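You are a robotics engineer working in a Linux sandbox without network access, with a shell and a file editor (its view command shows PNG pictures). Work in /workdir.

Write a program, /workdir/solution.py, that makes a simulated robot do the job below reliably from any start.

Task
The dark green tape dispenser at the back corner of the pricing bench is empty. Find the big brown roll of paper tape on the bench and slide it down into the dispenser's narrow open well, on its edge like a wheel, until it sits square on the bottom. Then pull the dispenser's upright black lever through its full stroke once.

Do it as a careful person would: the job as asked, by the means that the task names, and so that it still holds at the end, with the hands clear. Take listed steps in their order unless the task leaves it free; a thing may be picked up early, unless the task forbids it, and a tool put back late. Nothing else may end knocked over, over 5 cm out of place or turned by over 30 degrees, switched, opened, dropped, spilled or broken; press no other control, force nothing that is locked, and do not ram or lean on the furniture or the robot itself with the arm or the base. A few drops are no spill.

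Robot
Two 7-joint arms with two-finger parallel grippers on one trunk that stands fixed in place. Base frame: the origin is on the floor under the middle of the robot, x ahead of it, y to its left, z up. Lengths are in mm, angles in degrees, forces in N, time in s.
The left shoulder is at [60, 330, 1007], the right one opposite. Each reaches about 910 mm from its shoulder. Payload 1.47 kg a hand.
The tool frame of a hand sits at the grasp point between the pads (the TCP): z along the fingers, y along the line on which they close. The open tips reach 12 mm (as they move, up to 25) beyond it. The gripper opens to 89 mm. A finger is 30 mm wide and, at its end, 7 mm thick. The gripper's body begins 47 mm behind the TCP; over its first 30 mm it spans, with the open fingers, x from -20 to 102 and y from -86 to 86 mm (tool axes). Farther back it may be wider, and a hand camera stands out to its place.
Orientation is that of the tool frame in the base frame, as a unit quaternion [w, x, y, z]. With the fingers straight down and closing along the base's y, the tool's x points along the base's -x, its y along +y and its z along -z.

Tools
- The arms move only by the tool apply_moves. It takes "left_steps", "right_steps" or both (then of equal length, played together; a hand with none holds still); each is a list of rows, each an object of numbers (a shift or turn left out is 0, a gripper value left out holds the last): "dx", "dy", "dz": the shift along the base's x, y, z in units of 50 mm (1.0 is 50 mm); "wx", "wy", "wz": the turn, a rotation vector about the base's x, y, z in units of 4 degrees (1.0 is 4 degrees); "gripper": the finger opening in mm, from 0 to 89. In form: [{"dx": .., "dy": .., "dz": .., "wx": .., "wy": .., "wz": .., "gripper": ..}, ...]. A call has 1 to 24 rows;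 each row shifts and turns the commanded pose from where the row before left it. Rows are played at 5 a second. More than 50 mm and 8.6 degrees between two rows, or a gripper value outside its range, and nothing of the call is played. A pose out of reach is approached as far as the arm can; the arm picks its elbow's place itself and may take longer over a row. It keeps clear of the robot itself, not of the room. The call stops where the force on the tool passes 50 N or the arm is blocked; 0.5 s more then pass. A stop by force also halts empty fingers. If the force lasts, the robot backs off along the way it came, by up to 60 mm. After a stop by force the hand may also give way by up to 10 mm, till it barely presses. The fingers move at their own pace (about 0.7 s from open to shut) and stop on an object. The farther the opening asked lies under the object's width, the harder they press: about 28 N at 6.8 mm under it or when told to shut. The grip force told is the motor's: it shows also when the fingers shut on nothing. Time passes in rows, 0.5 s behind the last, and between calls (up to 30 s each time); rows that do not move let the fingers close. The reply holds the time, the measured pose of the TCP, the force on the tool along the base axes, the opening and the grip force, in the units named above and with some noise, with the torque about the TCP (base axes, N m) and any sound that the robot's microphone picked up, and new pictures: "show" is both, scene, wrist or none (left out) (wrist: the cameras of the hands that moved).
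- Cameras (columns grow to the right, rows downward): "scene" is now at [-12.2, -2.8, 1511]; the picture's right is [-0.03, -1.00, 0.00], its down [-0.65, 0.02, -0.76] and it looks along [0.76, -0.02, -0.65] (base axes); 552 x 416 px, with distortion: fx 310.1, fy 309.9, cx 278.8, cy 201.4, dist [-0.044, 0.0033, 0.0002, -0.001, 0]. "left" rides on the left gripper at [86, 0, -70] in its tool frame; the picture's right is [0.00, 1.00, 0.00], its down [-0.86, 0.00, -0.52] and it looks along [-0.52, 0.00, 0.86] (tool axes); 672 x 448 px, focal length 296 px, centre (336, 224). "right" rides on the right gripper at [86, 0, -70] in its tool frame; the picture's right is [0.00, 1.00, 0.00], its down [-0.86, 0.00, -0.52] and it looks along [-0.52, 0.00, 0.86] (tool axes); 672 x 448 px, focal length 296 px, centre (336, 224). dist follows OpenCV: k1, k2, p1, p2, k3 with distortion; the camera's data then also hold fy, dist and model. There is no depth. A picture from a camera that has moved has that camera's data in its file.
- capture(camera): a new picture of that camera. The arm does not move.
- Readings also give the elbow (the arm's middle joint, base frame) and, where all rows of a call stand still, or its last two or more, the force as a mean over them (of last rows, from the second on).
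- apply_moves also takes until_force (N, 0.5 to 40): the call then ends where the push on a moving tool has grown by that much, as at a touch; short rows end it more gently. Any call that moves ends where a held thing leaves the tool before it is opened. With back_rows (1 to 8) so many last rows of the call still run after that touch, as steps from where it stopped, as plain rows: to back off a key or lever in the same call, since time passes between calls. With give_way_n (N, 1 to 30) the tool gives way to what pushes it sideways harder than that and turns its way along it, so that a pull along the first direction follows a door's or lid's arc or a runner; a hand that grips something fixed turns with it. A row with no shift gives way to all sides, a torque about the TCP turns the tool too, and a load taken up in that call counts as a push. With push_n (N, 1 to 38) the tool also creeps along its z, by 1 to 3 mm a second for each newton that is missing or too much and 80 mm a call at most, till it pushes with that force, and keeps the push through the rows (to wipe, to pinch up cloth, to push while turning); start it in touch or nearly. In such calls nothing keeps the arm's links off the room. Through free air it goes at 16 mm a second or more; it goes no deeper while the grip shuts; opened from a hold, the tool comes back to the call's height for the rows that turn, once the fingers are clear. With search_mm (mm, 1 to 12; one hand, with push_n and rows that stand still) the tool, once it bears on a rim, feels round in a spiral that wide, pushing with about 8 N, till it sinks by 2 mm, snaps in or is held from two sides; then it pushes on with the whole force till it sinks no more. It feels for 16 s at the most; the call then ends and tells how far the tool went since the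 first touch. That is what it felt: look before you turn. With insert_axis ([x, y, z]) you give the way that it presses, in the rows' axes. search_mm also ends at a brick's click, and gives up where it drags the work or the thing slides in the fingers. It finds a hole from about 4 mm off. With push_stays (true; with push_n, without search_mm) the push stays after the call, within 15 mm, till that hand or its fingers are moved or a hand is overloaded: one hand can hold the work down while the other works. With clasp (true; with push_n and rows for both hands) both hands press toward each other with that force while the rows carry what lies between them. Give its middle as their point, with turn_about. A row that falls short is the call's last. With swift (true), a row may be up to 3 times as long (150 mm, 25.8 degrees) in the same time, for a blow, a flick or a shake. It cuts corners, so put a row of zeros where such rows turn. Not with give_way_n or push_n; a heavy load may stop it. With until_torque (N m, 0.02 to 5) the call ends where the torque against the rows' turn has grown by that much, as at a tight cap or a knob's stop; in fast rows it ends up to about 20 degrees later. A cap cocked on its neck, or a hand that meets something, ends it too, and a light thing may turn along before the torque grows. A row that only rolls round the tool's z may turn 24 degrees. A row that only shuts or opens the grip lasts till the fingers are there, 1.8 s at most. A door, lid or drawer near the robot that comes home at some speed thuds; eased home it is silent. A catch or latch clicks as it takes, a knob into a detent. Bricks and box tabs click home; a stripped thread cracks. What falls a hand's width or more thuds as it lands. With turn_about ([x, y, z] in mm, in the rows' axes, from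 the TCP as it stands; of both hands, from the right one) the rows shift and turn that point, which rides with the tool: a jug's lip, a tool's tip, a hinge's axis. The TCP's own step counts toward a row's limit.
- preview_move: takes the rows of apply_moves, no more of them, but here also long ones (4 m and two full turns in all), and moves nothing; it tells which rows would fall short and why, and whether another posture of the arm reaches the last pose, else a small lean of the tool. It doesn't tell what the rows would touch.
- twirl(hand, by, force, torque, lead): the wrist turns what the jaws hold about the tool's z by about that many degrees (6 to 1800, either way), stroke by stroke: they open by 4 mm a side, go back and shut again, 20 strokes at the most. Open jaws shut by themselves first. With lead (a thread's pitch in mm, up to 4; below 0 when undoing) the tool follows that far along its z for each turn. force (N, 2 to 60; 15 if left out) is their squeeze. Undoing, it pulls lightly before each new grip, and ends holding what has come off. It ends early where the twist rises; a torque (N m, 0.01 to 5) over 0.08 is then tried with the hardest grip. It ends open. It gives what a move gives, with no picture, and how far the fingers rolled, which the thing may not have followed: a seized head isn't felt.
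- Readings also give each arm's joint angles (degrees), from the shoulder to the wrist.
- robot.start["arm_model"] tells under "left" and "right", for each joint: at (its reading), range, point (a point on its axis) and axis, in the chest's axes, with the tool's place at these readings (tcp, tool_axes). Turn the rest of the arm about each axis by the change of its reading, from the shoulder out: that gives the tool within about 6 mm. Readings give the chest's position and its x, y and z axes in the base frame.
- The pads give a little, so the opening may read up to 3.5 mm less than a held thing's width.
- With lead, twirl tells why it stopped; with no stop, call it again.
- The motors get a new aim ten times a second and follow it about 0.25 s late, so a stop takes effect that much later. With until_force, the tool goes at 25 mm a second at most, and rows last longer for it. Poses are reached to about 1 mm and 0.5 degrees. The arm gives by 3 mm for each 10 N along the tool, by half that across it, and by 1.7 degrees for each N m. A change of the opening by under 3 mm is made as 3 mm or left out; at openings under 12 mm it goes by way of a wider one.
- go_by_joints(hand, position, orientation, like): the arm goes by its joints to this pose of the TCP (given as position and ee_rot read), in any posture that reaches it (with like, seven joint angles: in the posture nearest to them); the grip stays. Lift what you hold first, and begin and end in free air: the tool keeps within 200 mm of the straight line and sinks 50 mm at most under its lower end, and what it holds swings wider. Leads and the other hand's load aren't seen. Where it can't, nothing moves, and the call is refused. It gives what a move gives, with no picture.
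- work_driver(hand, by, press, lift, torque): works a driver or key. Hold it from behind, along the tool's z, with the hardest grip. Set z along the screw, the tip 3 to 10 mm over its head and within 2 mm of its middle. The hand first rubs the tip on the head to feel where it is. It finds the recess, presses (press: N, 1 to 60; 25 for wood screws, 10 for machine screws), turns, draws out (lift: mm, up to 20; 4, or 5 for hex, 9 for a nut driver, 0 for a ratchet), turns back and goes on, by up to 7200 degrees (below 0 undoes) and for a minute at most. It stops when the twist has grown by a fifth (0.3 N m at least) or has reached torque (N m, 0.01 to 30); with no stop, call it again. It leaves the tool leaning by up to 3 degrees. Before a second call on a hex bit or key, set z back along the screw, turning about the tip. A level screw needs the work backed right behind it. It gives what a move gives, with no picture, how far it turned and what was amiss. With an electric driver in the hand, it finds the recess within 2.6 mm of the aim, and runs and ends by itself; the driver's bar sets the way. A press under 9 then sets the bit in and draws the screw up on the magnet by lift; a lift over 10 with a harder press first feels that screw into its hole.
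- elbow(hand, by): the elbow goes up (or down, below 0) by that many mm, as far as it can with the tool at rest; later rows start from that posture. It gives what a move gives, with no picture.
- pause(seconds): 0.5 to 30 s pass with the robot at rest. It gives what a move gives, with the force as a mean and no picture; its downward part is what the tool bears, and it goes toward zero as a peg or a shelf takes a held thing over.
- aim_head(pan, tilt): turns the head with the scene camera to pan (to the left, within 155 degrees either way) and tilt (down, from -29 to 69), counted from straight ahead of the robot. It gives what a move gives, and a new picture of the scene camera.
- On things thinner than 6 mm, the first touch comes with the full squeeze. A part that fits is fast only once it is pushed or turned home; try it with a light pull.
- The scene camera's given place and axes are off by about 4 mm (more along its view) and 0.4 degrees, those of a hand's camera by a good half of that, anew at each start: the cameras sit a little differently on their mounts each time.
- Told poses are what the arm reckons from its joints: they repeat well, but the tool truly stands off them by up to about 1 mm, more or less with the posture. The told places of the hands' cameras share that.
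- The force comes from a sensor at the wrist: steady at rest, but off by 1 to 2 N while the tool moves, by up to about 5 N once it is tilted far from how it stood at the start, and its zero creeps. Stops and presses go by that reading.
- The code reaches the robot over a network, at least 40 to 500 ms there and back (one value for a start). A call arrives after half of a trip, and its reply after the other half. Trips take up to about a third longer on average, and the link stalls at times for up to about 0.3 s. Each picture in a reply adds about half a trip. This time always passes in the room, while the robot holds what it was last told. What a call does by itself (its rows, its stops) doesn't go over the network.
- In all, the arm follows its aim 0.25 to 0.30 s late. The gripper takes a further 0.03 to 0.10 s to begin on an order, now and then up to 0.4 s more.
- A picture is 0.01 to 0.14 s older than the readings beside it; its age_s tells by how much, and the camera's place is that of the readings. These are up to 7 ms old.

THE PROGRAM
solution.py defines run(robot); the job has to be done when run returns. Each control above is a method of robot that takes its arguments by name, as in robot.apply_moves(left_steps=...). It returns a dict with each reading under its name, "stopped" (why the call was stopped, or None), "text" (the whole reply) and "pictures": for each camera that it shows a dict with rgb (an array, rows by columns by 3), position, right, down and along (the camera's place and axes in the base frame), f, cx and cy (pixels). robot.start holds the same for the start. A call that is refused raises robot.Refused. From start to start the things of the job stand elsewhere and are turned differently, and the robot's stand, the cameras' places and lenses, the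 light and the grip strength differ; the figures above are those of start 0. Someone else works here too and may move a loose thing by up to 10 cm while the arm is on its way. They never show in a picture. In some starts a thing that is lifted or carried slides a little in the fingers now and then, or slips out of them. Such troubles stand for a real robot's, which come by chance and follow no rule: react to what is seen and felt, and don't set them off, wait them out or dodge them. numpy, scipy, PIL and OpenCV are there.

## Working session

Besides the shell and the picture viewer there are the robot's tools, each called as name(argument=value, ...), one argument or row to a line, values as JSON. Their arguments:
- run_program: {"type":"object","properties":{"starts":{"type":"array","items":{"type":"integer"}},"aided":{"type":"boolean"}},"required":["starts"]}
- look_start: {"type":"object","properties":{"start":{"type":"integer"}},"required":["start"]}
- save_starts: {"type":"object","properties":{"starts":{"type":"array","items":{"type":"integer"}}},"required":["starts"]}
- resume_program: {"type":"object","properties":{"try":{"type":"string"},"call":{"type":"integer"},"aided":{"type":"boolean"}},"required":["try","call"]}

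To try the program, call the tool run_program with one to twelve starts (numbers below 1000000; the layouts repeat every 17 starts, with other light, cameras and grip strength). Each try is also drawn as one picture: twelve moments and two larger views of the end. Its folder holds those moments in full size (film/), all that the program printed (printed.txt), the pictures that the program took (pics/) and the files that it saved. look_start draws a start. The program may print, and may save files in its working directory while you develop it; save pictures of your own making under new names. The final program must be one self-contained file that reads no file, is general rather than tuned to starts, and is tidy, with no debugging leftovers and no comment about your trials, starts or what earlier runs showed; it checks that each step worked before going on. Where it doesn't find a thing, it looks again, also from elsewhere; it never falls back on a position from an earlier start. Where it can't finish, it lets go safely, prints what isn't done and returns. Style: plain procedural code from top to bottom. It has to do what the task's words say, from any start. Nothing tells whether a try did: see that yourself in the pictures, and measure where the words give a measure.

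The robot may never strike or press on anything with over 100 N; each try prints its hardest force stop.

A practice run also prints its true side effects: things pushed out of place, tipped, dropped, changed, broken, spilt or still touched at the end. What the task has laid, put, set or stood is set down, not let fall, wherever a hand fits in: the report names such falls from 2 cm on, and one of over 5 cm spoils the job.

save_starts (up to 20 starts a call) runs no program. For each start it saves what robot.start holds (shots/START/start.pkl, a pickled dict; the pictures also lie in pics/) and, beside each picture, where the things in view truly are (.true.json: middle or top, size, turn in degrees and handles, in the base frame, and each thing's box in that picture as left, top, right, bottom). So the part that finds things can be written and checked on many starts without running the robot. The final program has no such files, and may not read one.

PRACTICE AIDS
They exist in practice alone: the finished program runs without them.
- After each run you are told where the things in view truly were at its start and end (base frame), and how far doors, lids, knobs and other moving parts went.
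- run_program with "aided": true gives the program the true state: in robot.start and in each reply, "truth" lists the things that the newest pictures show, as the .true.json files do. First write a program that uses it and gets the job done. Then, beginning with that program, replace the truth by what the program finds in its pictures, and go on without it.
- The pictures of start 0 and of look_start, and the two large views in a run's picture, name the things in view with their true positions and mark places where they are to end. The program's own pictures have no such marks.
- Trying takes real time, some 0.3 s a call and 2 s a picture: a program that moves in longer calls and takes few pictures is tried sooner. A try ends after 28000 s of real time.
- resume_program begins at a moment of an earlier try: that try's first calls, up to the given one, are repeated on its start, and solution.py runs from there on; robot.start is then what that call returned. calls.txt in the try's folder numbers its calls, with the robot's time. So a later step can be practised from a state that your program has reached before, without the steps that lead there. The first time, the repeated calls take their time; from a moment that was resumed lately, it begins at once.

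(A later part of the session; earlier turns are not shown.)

```bash
cd /workdir && sed -n 330,700p solution.py
```

```text
            miss = misses(values)
            slopes = np.array([(misses(values + 0.01 * e) - miss) / 0.01 for e in np.eye(len(free))])
            weights = 0.5 * strengths / (1 + (3 * miss / reach) ** 2) ** 2
            values -= np.linalg.solve((slopes * weights) @ slopes.T + np.eye(len(free)),
                                      (slopes * weights) @ miss + values)
    matched = (np.abs(misses(values)) < 1.3) & (strengths > 0.3)
    return matched.sum() / max(len(matched), 1), *unpack(values)


def find_dispenser(view):
    """The dispenser's pose in one picture, or None."""
    places = grid(np.arange(150, 1100, 25), np.arange(-800, 800, 25), BENCH_Z)
    green = cv2.blur(view["green"], (11, 11))
    places = places[sample(green, project(view, places + Z * 60)) > 0.15]
    score, pose = search(view, dispenser_scores, places, np.array([turn(Z * a) for a in range(0, 360, 10)]), 25, 10)
    if score < 0.45:
        return None
    matched, pose, _ = fit_edges([view], dispenser_edges, pose, [15, 15, 0, 0, 0, 5], widest=8)
    return pose if matched > 0.45 else None


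def roll_candidates(view, dispenser):
    """The roll's likely poses in a picture, best first: on its edge, flat or leaning, on the bench or the dispenser."""
    brown = cv2.dilate(cv2.blur(view["brown"], (5, 5)), np.ones((15, 15)))
    bench = grid(np.arange(-130, 520, 16), np.arange(-110, 760, 16), 0)
    bench = bench[box_distances(bench, [*BODY, *NEIGHBOURS]).min(axis=1) > 0]
    well = grid([0], [0], FLOOR_H)
    tops = np.vstack([grid(np.arange(x0, x1, 16), np.arange(y0, y1, 16), top) for (x0, y0, _), (x1, y1, top) in BODY])
    found = []
    for support, angle, handicap in ((bench, 0, 0), (bench, 90, 0), (well, 0, 0), (tops, 0, 0.05), (tops, 90, 0.05),
                                     (bench, 22, 0.15), (bench, 44, 0.15), (bench, 66, 0.15)):
        frame = turn(-Y * angle)
        yaws = range(0, {0: 180, 90: 20}.get(angle, 360), 20)
        places = to_base(dispenser, support + Z * (frame[2] @ [ROLL_HALF, 0, ROLL_R]))
        probes = places[:, None] + 45 * np.array([X, -X, Y, -Y, Z])
        places = places[(sample(brown, project(view, probes)) > 0.6).sum(axis=1) >= 2]
        for half in np.array_split(yaws, 2 if 0 < angle < 90 else 1):
            score, pose = search(view, roll_scores, places, np.array([turn(Z * a) @ frame for a in half]), 16, 20)
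            found.append((score - handicap, pose))
    found.sort(key=lambda entry: -entry[0])
    return [pose for score, pose in found if score > max(0.45, found[0][0] - 0.25)]


def find_clutter(view, dispenser, roll):
    """Points of the bench in front of the dispenser where something other than the roll seems to stand."""
    points = to_base(dispenser, grid(np.arange(-85, 60, 5), np.arange(325, 640, 5), 0))
    tones = np.log(cv2.GaussianBlur(view["colour"], (0, 0), 2.5) + 0.03)
    tones = np.stack([sample(tones[..., c], project(view, points), -3) for c in range(3)], axis=-1)
    sight, toward = points - view["position"], roll[0] - view["position"]
    beside_roll = np.linalg.norm(np.cross(sight, toward), axis=1) / np.linalg.norm(sight, axis=1) > ROLL_R + 30
    fronts = points[beside_roll & (np.abs(tones - np.percentile(tones, 75, axis=0)).max(axis=1) > 0.5)]
    return np.vstack([fronts, fronts + 40 * unit(toward * [1, 1, 0])])


def measure_roll(view, dispenser, expected):
    """The exact pose of the roll in a hand camera's picture, or None."""
    candidates = roll_candidates(view, dispenser)
    fits = [(0.6, candidates[0] if candidates else None)]
    for guess, widest, upright in product([*candidates, expected], (16, 6), (True, False)):
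        if upright and tilt(guess) > 1:
            continue
        freedom = ([10, 10, 0, 0, 0, 10], [0, 0, 5, 0, 0, 0]) if upright else ([8, 10, 10, 0, 8, 8], [0] * 6)
        matched, pose, mount = fit_edges([view], roll_edges, guess, *freedom, widest)
        if is_brown(view, pose) and abs(mount[2]) < 20:
            fits.append((matched - (0 if upright else 0.07), pose))
    return best(fits)[1]


def sits_in_well(view, dispenser):
    """Whether a hand camera's picture shows the roll square on the bottom of the well."""
    def edges(eye):
        points, directions = roll_edges(eye)
        seen = ~hidden_by_dispenser(eye + SEAT, points + SEAT)
        return points[seen], directions[seen]

    seat = (to_base(dispenser, SEAT), dispenser[1])
    matched, pose, _ = best(fit_edges([view], edges, shifted(seat, y * seat[1][:, 1]), [4, 4, 6, 0, 3, 3], widest=8)
                            for y in (0, -4, 4))
    return matched > 0.6 and is_brown(view, pose) and same_place(pose, seat, 10, 6) and pose[0][2] < seat[0][2] + 6


def measure_slide(view, tool, before):
    """How far the held roll's middle lies from its proper place in the hand, in the tool's axes."""
    frame = tool[1][:, [1, 2, 0]]
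    places = to_base(tool, [[x, 0, GRIP_R + z] for x in range(-36, 37, 3) for z in range(-15, 37, 3)])
    brownest = places[roll_scores(view, places, np.tile(frame, (len(places), 1, 1)), 3).argmax()]
    guesses = [brownest + z * tool[1][:, 2] for z in (-5, 0, 5)]
    guesses += [to_base(tool, before + (GRIP_R + z) * Z) for z in (0, 6, 12, 18)]
    matched, pose, _ = best(fit_edges([view], roll_edges, (guess, frame), [2, 8, 8, 0, 0, 0], widest=12)
                            for guess in guesses)
    return to_local(tool, pose[0]) * [1, 0, 1] - GRIP_R * Z if matched > 0.6 else before


# ---------------------------------------------------------------- reach and clearance

def tool_axes(closing, lean=0.0, fingers=-Z):
    """Fingers that close along a direction and are then leant about it."""
    return turn(closing * lean) @ np.column_stack([np.cross(closing, fingers), closing, fingers])


def headed_axes(swing, heading):
    """Fingers down with the camera toward the heading, then swung by a rotation vector."""
    return turn(swing) @ turn(Z * heading) @ np.diag([1.0, -1.0, -1.0])


def swing_and_heading(hand, pose, spin=0.0):
    """Inverse of headed_axes; of the equal headings, the one nearest to that wrist spin."""
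    fingers = pose[1][:, 2]
    swing = unit(np.cross(-Z, fingers)) * angle_between(-Z, fingers)
    near = azimuth(pose[0] - shoulder(hand)) + spin
    return swing, near + wrap(azimuth(turn(-swing) @ pose[1][:, 0]) - near)


def shoulder(hand):
    return np.array([60.0, 330.0 * SIDE[hand], 1007.0])


def interpolate(hand, poses, step, twist, spin=0.0):
    """Closely spaced poses from the first pose on, turning the way that avoids the wrist's end stop."""
    path = []
    for a, b in zip(poses, poses[1:]):
        (swing_a, head_a), (swing_b, head_b) = swing_and_heading(hand, a, spin), swing_and_heading(hand, b)
        spin = 0.0
        turned = np.hypot(np.linalg.norm(swing_b - swing_a), head_b - head_a)
        count = int(max(np.linalg.norm(b[0] - a[0]) / step, turned / twist)) + 1
        for t in np.arange(1, count + 1) / count:
            path.append((a[0] + t * (b[0] - a[0]),
                         headed_axes(swing_a + t * (swing_b - swing_a), head_a + t * (head_b - head_a))))
    return path


def arm_balls(hand, pose, opening=89.0):
    """Balls (x, y, z, radius) round the hand and the forearm with the elbow up; None if out of easy reach."""
    fingers = pose[1][:, 2]
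    flange = pose[0] - HAND_LENGTH * fingers
    elbow = root = shoulder(hand)
    for _ in range(3):
        outward = unit(flange - elbow - fingers * ((flange - elbow) @ fingers))
        wrist = flange - WRIST_OFFSET * outward
        span = np.linalg.norm(wrist - root)
        line = (wrist - root) / span
        foot = min((UPPER_ARM ** 2 - FOREARM ** 2 + span ** 2) / (2 * span), UPPER_ARM)
        elbow = root + foot * line + np.sqrt(max(UPPER_ARM ** 2 - foot ** 2, 0)) * unit(Z - line * line[2])
    if not (230 < span < 636 and 20 < angle_between(wrist - elbow, fingers) < 160
            and angle_between(outward, pose[1][:, 0]) < 145):
        return None
    forearm = [[*(elbow + t * (wrist - elbow)), 70] for t in np.linspace(0, 1, 7)]
    jaw = FINGER_BALLS + [0, opening / 2, 0, 0]
    balls = np.vstack([jaw, jaw * [1, -1, 1, 1], HAND_BALLS])
    return np.vstack([np.column_stack([to_base(pose, balls[:, :3]), balls[:, 3]]), forearm])


def is_free(hand, poses, dispenser, margin=5.0, loaded=False, more=(LEVER_BOX, CLUTTER)):
    """Whether the way through these poses is in reach and clear of the things on the bench."""
    ring = np.radians(np.arange(0, 360, 30))
    load = np.array([[ROLL_R * np.cos(a), y, GRIP_R + ROLL_R * np.sin(a)] for a in ring for y in (-25, 25)])
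    boxes = [*BODY, *NEIGHBOURS, *more]
    for pose in list(poses[1:]) + interpolate(hand, poses, 40, 20):
        balls = arm_balls(hand, pose, 2 * ROLL_HALF if loaded else 89.0)
        if balls is None:
            return False
        if loaded:
            balls = np.vstack([balls, np.column_stack([to_base(pose, load), np.zeros(len(load))])])
        if (box_distances(to_local(dispenser, balls[:, :3]), boxes) - balls[:, 3:]).min() < margin:
            return False
    return True


def backed(pose, distance):
    return shifted(pose, -distance * pose[1][:, 2])


def grasp_at(middle, axes):
    """The tool pose that holds a roll with its middle at that point."""
    return backed((middle, axes), GRIP_R)


def rest_pose(hand):
    position = np.array([300.0, 520.0 * SIDE[hand], 1190.0])
    return position, headed_axes(np.zeros(3), azimuth(position - shoulder(hand)))


# ---------------------------------------------------------------- planning

def route(hand, here, goal, dispenser):
    """Way points that bring the empty hand to the goal, or None."""
    home = (np.array([380.0, 200.0 * SIDE[hand], 1170.0]), rest_pose(hand)[1])
    outs, ins = ([[], [eased(hand, np.maximum(to_base(pose, GRIP_R * Z), [-np.inf, -np.inf, BENCH_Z + 255]), pose[1])],
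                  [(0.35 * home[0] + 0.65 * pose[0], pose[1])], [(0.7 * home[0] + 0.3 * pose[0], pose[1])],
                  [eased(hand, to_base(dispenser, [14, 250, 220]), pose[1])]] for pose in (here, goal))
    vias = sorted((first + middle + last for middle in ([], [home]) for first in outs for last in ins), key=len)
    for margin, via in product((20, 10, 2), vias):
        if is_free(hand, [here, *via, goal], dispenser, margin, more=(LEVER_BOX, ROLL_ROOM)):
            return [*via, goal]
    return None


def survey_poses(hand, dispenser):
    """Poses from which the hand's camera sees the well from three sides."""
    target = to_base(dispenser, [0, 30, RIM_H])
    heading = azimuth(target - shoulder(hand))
    for spin in (-90, 0, 90):
        for lean in range(0, 51, 10):
            axes = headed_axes(-lean * (turn(Z * heading) @ Y), heading + spin)
            pose = backed((target + 25 * axes[:, 0], axes), (210 - 25 * axes[2, 0]) / -axes[2, 2])
            if is_free(hand, [pose, pose], dispenser, margin=22):
                yield pose
                break


def eased(hand, middle, axes):
    """The pose that holds a roll at that point, with the fingers leant outward as far as the reach needs:
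    about the roll's axis where that helps, which keeps the roll upright."""
    side = turn(Z * azimuth(middle - shoulder(hand))) @ Y
    axis = axes[:, 1] * np.sign(axes[:, 1] @ side)
    for slant, lean in product(range(0, 51, 5), range(0, 36, 5)):
        pose = grasp_at(middle, turn(-slant * side) @ turn(-lean * axis) @ axes)
        if arm_balls(hand, shifted(pose, 20 * Z)) is not None:
            break
    return pose


def rocked(middle, axes, angle):
    """A roll's middle and the axes of the tool on it after it rocks on its rims so that its axis rises that much."""
    level = unit(axes[:, 1] * [1, 1, 0])
    hinge, rim = np.cross(level, Z), ROLL_HALF * level
    before, after = (turn(a * hinge) @ (np.sign(a) * rim + ROLL_R * Z) - np.sign(a) * rim
                     for a in (rise(axes[:, 1]), rise(axes[:, 1]) + angle))
    return middle - before + after, turn(angle * hinge) @ axes


def grasp_poses(hand, roll, style):
    """Four poses that take a standing roll by its faces: high over it, just over it, round it and holding it.
    The style is the closing direction, the hand's lean about the roll's axis and the angle by which the hand
    tips a far roll toward itself or a leaning roll off its prop."""
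    closing, lean, tip = style
    axis = roll[1][:, 0] * np.sign(roll[1][:, 0] @ closing)
    square = tool_axes(axis, lean, -roll_frame(axis)[:, 2])
    out = -square[:, 2]
    middle, axes = rocked(roll[0], square, tip)
    return [eased(hand, roll[0] + 50 * out + 65 * Z, axes), (roll[0] + (GRIP_R + 48) * out, axes),
            (roll[0] + GRIP_R * out, axes), grasp_at(middle, axes)]


def grasp_styles(hand, roll, dispenser, effort):
    """The styles in which the hand can take the roll, plainest first, up to an effort in degrees of lean."""
    away = roll[1][:, 0] * (1 if roll[1][:, 0] @ (-Z if tilt(roll) > 6 else roll[0] - shoulder(hand)) > 0 else -1)
    choices = sorted((abs(lean) + 5 * tip, lean, tip) for lean in range(-70, 71, 10) for tip in (0, 11, 17, 24, 32))
    styles = ((sign * away, lean, sign * tip) for cost, lean, tip in choices if cost <= effort for sign in (1, -1))
    return list(islice((style for style in styles
                        if is_free(hand, grasp_poses(hand, roll, style), dispenser, margin=2)), 6))


def ways_to_well(hand, roll, dispenser):
    """Ways over the dispenser's housing and past its lever, if possible not across its front corner at the bench's
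    edge. The last two poses are over the well and in it."""
    aside, ahead, _ = to_local(dispenser, roll[0])
    stations = [[14, y, HOUSING_H + ROLL_R + 26] for y in (250, 150, 50) if y < ahead]
    courses = [[[-5, 350, ROLL_R + 90], *stations], stations] if aside < -5 and ahead > 320 else [stations]
    for lean, course, sign in product((0, 10, -10, 20, -20), courses, (1, -1)):
        axes = tool_axes(sign * dispenser[1][:, 0], lean)
        seat = grasp_at(to_base(dispenser, SEAT), axes)
        over = shifted(seat, (RIM_H - FLOOR_H + 30) * Z)
        if is_free(hand, [over, over, seat], dispenser, margin=2):
            yield [eased(hand, to_base(dispenser, station), axes) for station in course] + [over, seat]


def bench_places(clutter, dispenser, yaws):
    """Poses for a roll set down on the bench in front of the dispenser, those with room round them first."""
    def room(place):
        return (np.abs(to_local(place, things)[:, :2]) - [ROLL_HALF, ROLL_R]).max(axis=1).min(initial=12) // 6

    things = np.vstack([clutter, to_base(dispenser, BODY[2, 1] * [-1, 1, 0])])
    choices = sorted(product((350, *range(370, 571, 40)), yaws), key=lambda c: abs(c[0] - 370) + 2 * abs(c[1]))
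    return sorted([(to_base(dispenser, [x, y, ROLL_R]), dispenser[1] @ turn(Z * yaw))
                   for y, yaw in choices for x in (-50, -70)], key=room, reverse=True)


def ways_to_bench(hand, clutter, dispenser):
    """Ways to a place on the bench from which a hand can take the roll to the well, even if it settles a bit off."""
    for place in bench_places(clutter, dispenser, (0, -20, 20, -40, 40)):
        styles = grasp_styles(hand, place, dispenser, 50)
        off = shifted(place, dispenser[1] @ [8, 8, 0])
        if styles and any(plan_for(taker, off, dispenser, ways_to_well(taker, off, dispenser), 50) for taker in SIDE):
            for high, style in product((15, 90), styles):
                seat = grasp_poses(hand, place, style)[-1]
                yield [eased(hand, place[0] + high * Z, seat[1]), seat]


def lifts(hand, roll, hold):
    """Ways to lift the held roll. If tipped, it is first rocked upright or turned so about the fingers, low down."""
    middle, (_, closing, fingers) = to_base(hold, GRIP_R * Z), hold[1].T
    uprights = [(8, *rocked(middle, hold[1], -rise(closing)))]
    if abs(rise(closing)) > 3:
        level = unit(np.cross(Z, fingers))
        uprights += [(65 if tilt(roll) > 6 else 8, middle, tool_axes(axis, 0, fingers)) for axis in (level, -level)]
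    for high, (low, middle, axes) in product((15, 90, 155), uprights):
        yield [grasp_at(middle + low * Z, axes), eased(hand, middle + max(low, high) * Z, axes)]


def plan_for(hand, roll, dispenser, ways, effort):
    """A style of grasp and the way on which the hand then carries the roll, as upright as it can; or None.
    A shift along the free strip at the bench's edge stays low, other ways pass over all loose things."""
    styles = grasp_styles(hand, roll, dispenser, effort)
    holds = [grasp_poses(hand, roll, style)[-1] for style in styles]
    starts = [(style, hold, lift) for style, hold in zip(styles, holds) for lift in lifts(hand, roll, hold)]
    plan, least_slant = None, 90
    for way in islice(ways, 30) if styles else ():
        if not is_free(hand, [way[0], *way[:-1]], dispenser, loaded=True, more=[LEVER_BOX]):
            continue
        low = way[0][0][2] < BENCH_Z + 150
        margin, things = (1, [LEVER_BOX, INNER_CLUTTER]) if low else (5, [LEVER_BOX, CLUTTER])
        for style, hold, lift in starts:
            if low and lift[-1][0][2] > BENCH_Z + 150:
                continue
            slant = max(abs(rise(axes[:, 1])) for _, axes in interpolate(hand, lift + way, 60, 20))
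            if (slant < least_slant - 1 and is_free(hand, [hold, *lift], dispenser, margin=2)
                    and is_free(hand, [lift[-1], lift[-1], way[0]], dispenser, margin, loaded=True, more=things)):
                plan, least_slant = (style, lift + way), slant
                if slant < 4:
                    return plan
    return plan


def plan_carry(roll, clutter, dispenser, set_down=False):
    """Which hand takes the roll, whether it goes to the well or first to a handier place, and how; or None.
    A roll that was already set down at such a place goes to the well even if that takes more effort."""
    for effort, to_well, hand in product((70, 210) if set_down else (30, 50, 210), (True, False), SIDE):
        ways = ways_to_well(hand, roll, dispenser) if to_well else ways_to_bench(hand, clutter, dispenser)
        plan = plan_for(hand, roll, dispenser, ways, effort)
        if plan:
            return hand, to_well, *plan
    return None


def plans_to_stand_up(roll, clutter, dispenser):
    """Hands and poses that take the roll by its wall, lift it, turn it on its edge and set it down."""
    face = roll[1][:, 0] * np.sign(roll[1][:, 0] @ (Z - 0.2 * X))
    top = unit(np.cross(np.cross(face, Z - 0.1 * dispenser[1][:, 0]), face))
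    headings = sorted(range(-150, 181, 30), key=abs)
    low_things = [LEVER_BOX, BENCH_TOP, INNER_CLUTTER]
    for lean, heading, hand, sign in product((0, 15, 30, 42), headings, SIDE, (1, -1)):
        outward = turn(face * heading) @ top
        lying = (roll[0], np.column_stack([face, outward, np.cross(face, outward)]))
        hold = (to_base(lying, WALL_GRIP), tool_axes(sign * outward, lean, -face))
        lifted = shifted(backed(hold, 60), 85 * Z)
        if not (is_free(hand, [lifted, lifted, backed(hold, 60)], dispenser, more=low_things)
                and is_free(hand, [lifted, hold], dispenser, more=[LEVER_BOX, BENCH_TOP])):
            continue
        for (middle, _), spin, yaw in product(bench_places(clutter, dispenser, [0]), (0, 30, -30), headings):
            axis = turn(Z * yaw) @ -dispenser[1][:, 0]
            standing = (middle, turn(axis * spin) @ np.column_stack([axis, Z, np.cross(axis, Z)]))
            seat = (to_base(standing, WALL_GRIP), standing[1] @ lying[1].T @ hold[1])
            over, away = shifted(seat, 75 * Z), backed(seat, 55)
            if (seat[1][2, 0] > -0.1 and angle_between(seat[1][:, 2], seat[0] - shoulder(hand)) > 25
                    and is_free(hand, [over, seat, away], dispenser, more=low_things)
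                    and is_free(hand, [lifted, over], dispenser)
                    and any(grasp_styles(taker, standing, dispenser, 50) for taker in SIDE)):
                yield hand, hold, lifted, over, seat
                break


def lever_pose(dispenser, style, angle):
    """The pose that holds the lever so many degrees into its stroke, with a pad behind the handle."""
    sign, lean = style
    frame = dispenser[1] @ turn(-X * (LEVER_REST + angle))
    return to_base(dispenser, PIVOT) + LEVER_GRIP_R * frame[:, 2], frame @ tool_axes(sign * Y, -sign * lean)


def plan_lever(dispenser):
    """Which hand pulls the lever and in which style."""
```

```bash
cd /workdir && sed -n 700,1060p solution.py
```

```text
    """Which hand pulls the lever and in which style."""
    for lean, hand, sign in product((30, 15, 45, 0, 60), ("right", "left"), (1, -1)):
        stroke = [lever_pose(dispenser, (sign, lean), angle) for angle in range(0, 64, 9)]
        ready = backed(stroke[0], 75)
        if (is_free(hand, [ready, *stroke], dispenser, more=[CLUTTER])
                and route(hand, rest_pose(hand), ready, dispenser)):
            return hand, (sign, lean)
    raise Trouble("no hand reaches the lever")


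# ---------------------------------------------------------------- moving and looking
# "now" holds the robot's latest readings, each hand's last aim and the correction of each hand camera's mount.

def tool_pose(now, hand):
    w, x, y, z = now[hand + "_ee_rot"]
    return np.array(now[hand + "_position"], float), Rotation.from_quat([x, y, z, w]).as_matrix()


def rows_to(now, hand, poses, step, twist):
    """Rows through the poses, from the last pose asked for or, after a stop, from the measured one."""
    last = now.get(hand + "_aim") or tool_pose(now, hand)
    rows = []
    for pose in interpolate(hand, [last, *poses], step, twist, SIDE[hand] * now[hand + "_joint angles"][6]):
        shift = (pose[0] - last[0]) / 50
        spin = Rotation.from_matrix(pose[1] @ last[1].T).as_rotvec(degrees=True) / 4
        rows.append(dict(zip(("dx", "dy", "dz", "wx", "wy", "wz"), map(float, [*shift, *spin]))))
        last = pose
    return rows


def play(robot, now, hand, rows, **options):
    """Play rows for one hand; tells whether they ran without a stop."""
    for first in range(0, len(rows), 24):
        now.update(robot.apply_moves(**{hand + "_steps": rows[first:first + 24]}, **options))
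        if now["stopped"]:
            now[hand + "_aim"] = None
            return False
    return True


def move(robot, now, hand, poses, step, twist=6.5, **options):
    """Move one hand through the poses, by so many mm and degrees a row; tells whether it arrived."""
    played = play(robot, now, hand, rows_to(now, hand, poses, step, twist), **options)
    miss = np.linalg.norm(tool_pose(now, hand)[0] - poses[-1][0])
    arrived = played and miss < 5 + np.linalg.norm(now[hand + "_force"])
    now[hand + "_aim"] = poses[-1] if arrived and "out of reach" not in now["text"] else None
    return arrived


def set_fingers(robot, now, hand, opening):
    play(robot, now, hand, [{"gripper": float(opening)}, {"dx": 0.0}, {"dx": 0.0}])


def holds(now, hand):
    """Whether the fingers press on something."""
    return now[hand + "_grip_width"] > 15 and now[hand + "_gripper_force"] > 5


def grip(robot, now, hand, width, tolerance=4.0):
    """Shut the fingers; tells whether they hold something of that width."""
    set_fingers(robot, now, hand, 0)
    return holds(now, hand) and abs(now[hand + "_grip_width"] - width) < tolerance


def travel(robot, now, hand, goal, dispenser):
    """Bring the empty hand to the goal; tells whether it got there."""
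    way = route(hand, tool_pose(now, hand), goal, dispenser)
    return way is not None and move(robot, now, hand, way, 35)


def park(robot, now, dispenser, but=None):
    """Take the empty hands, but for one, out of the way and out of the head camera's view."""
    for hand in [side for side in SIDE if side != but]:
        for _ in range(4):
            if (np.linalg.norm(tool_pose(now, hand)[0] - rest_pose(hand)[0]) < 20
                    or travel(robot, now, hand, rest_pose(hand), dispenser)):
                break
            here = tool_pose(now, hand)
            move(robot, now, hand, [eased(hand, to_base(here, GRIP_R * Z) + 40 * Z, here[1])], 10, until_force=10)
        else:
            raise Trouble(f"the {hand} hand finds no clear way back")


def look(robot, now, camera):
    """A picture taken at rest."""
    now.update(robot.pause(seconds=0.5))
    view = prepared(robot.capture(camera=camera)["pictures"][camera])
    return remounted(view, now.get(camera + "_mount", np.zeros(6)))


def look_around(robot, now):
    """Pictures of the bench, as many as are asked for: from the head in several aims, then from the parked hands."""
    for pan, tilt in ((8, 50), (-15, 45), (30, 45), (8, 35), (8, 65)):
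        now.update(robot.aim_head(pan=pan, tilt=tilt))
        yield look(robot, now, "scene")
    for hand in SIDE:
        for y in (350, 100):
            move(robot, now, hand, [(np.array([500.0, y * SIDE[hand], 1280.0]), headed_axes(-50 * Y, 0))], 35)
            view = look(robot, now, hand)
            move(robot, now, hand, [rest_pose(hand)], 35)
            yield view


# ---------------------------------------------------------------- the job

def locate_dispenser(robot, now):
    for view in look_around(robot, now):
        dispenser = find_dispenser(view)
        if dispenser:
            return dispenser
    raise Trouble("the dispenser was not found")


def sight_roll(robot, now, dispenser):
    """Where the roll and other things seem to stand, from a new picture each time that it is asked."""
    for _ in range(2):
        for view in look_around(robot, now):
            for roll in roll_candidates(view, dispenser)[:1]:
                yield roll, find_clutter(view, dispenser, roll)
    raise Trouble("the roll was not found at a place where a hand can take it")


def survey(robot, now, hand, dispenser):
    """Measure the dispenser from close by, together with the mount of the hand's camera."""
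    now.pop(hand + "_mount", None)
    for enough in (0.72, 0.6):
        views = [look(robot, now, hand) for pose in survey_poses(hand, dispenser)
                 if travel(robot, now, hand, pose, dispenser)]
        likely = [dispenser, *filter(None, map(find_dispenser, views))]
        nearby = [shifted(dispenser, shift) for shift in grid(range(-24, 25, 12), range(-24, 25, 12), 0)]
        for guesses in (likely, nearby) if views else ():
            matched, pose, mount = best(fit_edges(views, dispenser_edges, guess, [15, 15, 1, 0, 0, 3],
                                                  [1.7, 1.7, 5, 0.25, 0.25, 0.25]) for guess in guesses)
            if matched > enough:
                now[hand + "_mount"] = mount
                return pose
        park(robot, now, dispenser)
        dispenser = locate_dispenser(robot, now)
    raise Trouble("the dispenser's well could not be measured")


def take_roll(robot, now, hand, roll, style, dispenser):
    """Close in on the roll, looking on the way, and grip it. Gives whether it is held and where it was last seen."""
    if not travel(robot, now, hand, grasp_poses(hand, roll, style)[0], dispenser):
        return False, None
    seen = measure_roll(look(robot, now, hand), dispenser, roll)
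    if not same_place(seen, roll, 8, 5):
        return False, seen
    high, over, _, _ = grasp_poses(hand, seen, style)
    move(robot, now, hand, [over], 15)
    roll = measure_roll(look(robot, now, hand), dispenser, seen)
    if not same_place(roll, seen, 6, 5):
        move(robot, now, hand, [high], 15)
        return False, roll
    _, over, around, hold = grasp_poses(hand, roll, style)
    if move(robot, now, hand, [over, around], 5, until_force=5):
        set_fingers(robot, now, hand, 62)
        move(robot, now, hand, [hold], 3)
        if grip(robot, now, hand, 2 * ROLL_HALF):
            return True, roll
        set_fingers(robot, now, hand, 62)
        move(robot, now, hand, [around], 3)
        set_fingers(robot, now, hand, 89)
    move(robot, now, hand, [over, high], 15)
    return False, roll


def lower(robot, now, hand, seat):
    """Bring the held roll straight down through that pose, slowly at the end; tells whether it came to bear.
    A touch above that pose counts only when it is felt again at the same height."""
    levels = np.array([35, *np.arange(12.5, -15, -2.5)])
    height = max(tool_pose(now, hand)[0][2] - seat[0][2], 0)
    for attempt in range(4):
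        move(robot, now, hand, [shifted(seat, z * Z) for z in levels[levels < height - 1]], 10, until_force=5)
        if not (now["stopped"] and holds(now, hand)):
            return False
        before, height = height, tool_pose(now, hand)[0][2] - seat[0][2]
        if height < 3 or (attempt > 0 and before - height < 3):
            break
    return True


def carry_roll(robot, now, hand, way, to_well):
    """Carry the roll along the way and lower it until it bears, making up for its slide in the fingers.
    Tells whether it then sits as low as it should."""
    slide = np.zeros(3)
    for leg in filter(None, (way[:-4], way[-4:-1])):
        if not move(robot, now, hand, [shifted(pose, -pose[1] @ slide) for pose in leg], 22):
            return False
        slide = measure_slide(look(robot, now, hand), tool_pose(now, hand), slide)
    over, seat = way[-2:]
    drift = np.zeros(3)
    for across in (0, 0, 3, -3, 0) if to_well else (0,):
        shift = drift + seat[1] @ (across * Y - slide)
        move(robot, now, hand, [shifted(over, shift)], 10)
        if not (holds(now, hand) and lower(robot, now, hand, shifted(seat, shift))):
            return False
        slide = measure_slide(look(robot, now, hand), tool_pose(now, hand), slide)
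        if to_base(tool_pose(now, hand), slide)[2] < seat[0][2] + (6 if to_well else 12):
            return True
        sideways = np.array(now[hand + "_force"]) * [1, 1, 0]
        if np.linalg.norm(sideways) > 3:
            drift += 2.5 * unit(sideways)
    return False


def carry_back(robot, now, hand, way):
    """Take the roll back along its way and lower it where it stood."""
    nearest = np.argmin([np.linalg.norm(pose[0] - tool_pose(now, hand)[0]) for pose in way[:-1]])
    if move(robot, now, hand, way[max(nearest, 1):0:-1], 15):
        lower(robot, now, hand, shifted(way[0], -10 * Z))


def let_go(robot, now, hand):
    """Open the fingers and draw the hand back off the roll."""
    set_fingers(robot, now, hand, 70)
    here = tool_pose(now, hand)
    move(robot, now, hand, [backed(here, 50), eased(hand, backed(here, 90 - GRIP_R)[0], here[1])], 15)
    set_fingers(robot, now, hand, 89)


def stand_roll_up(robot, now, roll, plan, dispenser):
    """Take the roll by its wall and stand it on its edge. Gives its pose if it lies elsewhere than planned."""
    hand, hold, lifted, over, seat = plan
    park(robot, now, dispenser, but=hand)
    if not travel(robot, now, hand, lifted, dispenser):
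        return None
    seen = measure_roll(look(robot, now, hand), dispenser, roll)
    if not same_place(seen, roll, 5, 6):
        return seen
    set_fingers(robot, now, hand, 75)
    if (move(robot, now, hand, [backed(hold, 60), hold], 5, until_force=5) and grip(robot, now, hand, 30, 9)
            and move(robot, now, hand, [lifted, over], 15, 5)):
        lower(robot, now, hand, seat)
    elif holds(now, hand):
        lower(robot, now, hand, shifted(tool_pose(now, hand), -150 * Z))
    set_fingers(robot, now, hand, 55)
    away = backed(tool_pose(now, hand), 55)
    move(robot, now, hand, [away, shifted(away, 90 * Z), shifted(lifted, 40 * Z)], 15)
    set_fingers(robot, now, hand, 89)
    return None


def load_roll(robot, now, dispenser):
    """Seat the roll in the well. Gives the dispenser's pose as measured from close by."""
    sightings = sight_roll(robot, now, dispenser)
    roll = clutter = None
    measured, blocked = {}, []
    tries_to_stand, set_down = 0, False
    for _ in range(60):
        if roll is None:
            park(robot, now, dispenser)
            roll, clutter = next(sightings)
            clutter = np.vstack([clutter, *blocked])
        plan = plan_carry(roll, clutter, dispenser, set_down) if tilt(roll) < 30 else None
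        if not plan:
            plans = list(islice(plans_to_stand_up(roll, clutter, dispenser), 1 + tries_to_stand % 4))
            if plans:
                roll = stand_roll_up(robot, now, roll, plans[-1], dispenser)
                tries_to_stand += roll is None
                continue
            plan = plan_carry(roll, clutter, dispenser) if 30 <= tilt(roll) < 55 else None
        if not plan:
            roll = None
            continue
        hand, to_well, style, way = plan
        if not (to_well or measured):
            hand = min(SIDE, key=lambda side: np.linalg.norm(dispenser[0] - shoulder(side)))
            park(robot, now, dispenser, but=hand)
            dispenser = measured[hand] = survey(robot, now, hand, dispenser)
            continue
        park(robot, now, dispenser, but=hand)
        if to_well and measured.get(hand) is not dispenser:
            dispenser = measured[hand] = measured.get(hand) or survey(robot, now, hand, dispenser)
            plan = plan_for(hand, roll, dispenser, ways_to_well(hand, roll, dispenser), 210)
            if not plan:
                continue
            style, way = plan
        held, roll = take_roll(robot, now, hand, roll, style, dispenser)
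        if not held:
            continue
        goal = (to_base(way[-1], GRIP_R * Z), roll_frame(way[-1][1][:, 1]))
        seated = carry_roll(robot, now, hand, way, to_well)
        set_down |= seated and not to_well
        if not holds(now, hand):
            print("The roll slipped out of the fingers; looking for it.")
        elif not seated:
            print("The roll did not go all the way down; putting it back to look again.")
            carry_back(robot, now, hand, way)
            let_go(robot, now, hand)
            roll, measured, blocked = None, {}, [*blocked, goal[0]]
            continue
        let_go(robot, now, hand)
        view = look(robot, now, hand)
        roll = measure_roll(view, dispenser, goal)
        if sits_in_well(view, dispenser) or (seated and to_well and same_place(roll, goal, 15, 8)):
            return dispenser
    raise Trouble("the roll could not be seated in the well")


def lever_angle(now, hand, dispenser):
    arm = to_local(dispenser, tool_pose(now, hand)[0]) - PIVOT
    return np.degrees(np.arctan2(arm[1], arm[2])) - LEVER_REST


def stroke_lever(robot, now, hand, style, dispenser):
    """Pull the held lever until it meets its end stop, then ease it home. Gives the farthest angle reached."""
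    aim = LEVER_STROKE - 6
    moving = move(robot, now, hand, [lever_pose(dispenser, style, a) for a in np.linspace(0, aim, 21)[1:]], 10)
    angles = [lever_angle(now, hand, dispenser)]
    while moving and aim < LEVER_STROKE + 14 and np.linalg.norm(now[hand + "_force"]) < 43:
        aim += 1
        moving = move(robot, now, hand, [lever_pose(dispenser, style, aim)], 2)
        angles.append(lever_angle(now, hand, dispenser))
        if len(angles) > 2 and angles[-1] > LEVER_STROKE - 3 and angles[-1] - angles[-3] < 0.9:
            break
    back = [*np.arange(angles[-1] - 1, 6, -3), *np.arange(min(angles[-1], 6), 0, -0.5), 0]
    move(robot, now, hand, [lever_pose(dispenser, style, angle) for angle in back], 10)
    return max(angles)


def pull_lever(robot, now, dispenser):
    hand, style = plan_lever(dispenser)
    park(robot, now, dispenser, but=hand)
    hold = lever_pose(dispenser, style, 0)
    for _ in range(3):
        reached = 0
        if travel(robot, now, hand, backed(hold, 75), dispenser):
            set_fingers(robot, now, hand, 60)
            if move(robot, now, hand, [hold], 10, until_force=6):
                if grip(robot, now, hand, LEVER_WIDTH):
                    reached = stroke_lever(robot, now, hand, style, dispenser)
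                set_fingers(robot, now, hand, 60)
            move(robot, now, hand, [backed(hold, 75)], 15)
        park(robot, now, dispenser)
        if reached > LEVER_STROKE - 3:
            return
    raise Trouble("the lever did not go through its full stroke")


def run(robot):
    now = dict(robot.start)
    loaded = False
    try:
        for hand in SIDE:
            move(robot, now, hand, [rest_pose(hand)], 35)
        dispenser = locate_dispenser(robot, now)
        dispenser = load_roll(robot, now, dispenser)
        loaded = True
        pull_lever(robot, now, dispenser)
        print("Done: the roll sits in the well and the lever went through its stroke once.")
    except (Trouble, robot.Refused) as trouble:
        undone = "pulling the lever" if loaded else "loading the roll and pulling the lever"
        print(f"Not done: {undone} ({trouble}).")
        for hand in SIDE:
            if holds(now, hand):
                if not loaded:
                    lower(robot, now, hand, shifted(tool_pose(now, hand), -250 * Z))
                let_go(robot, now, hand)
```

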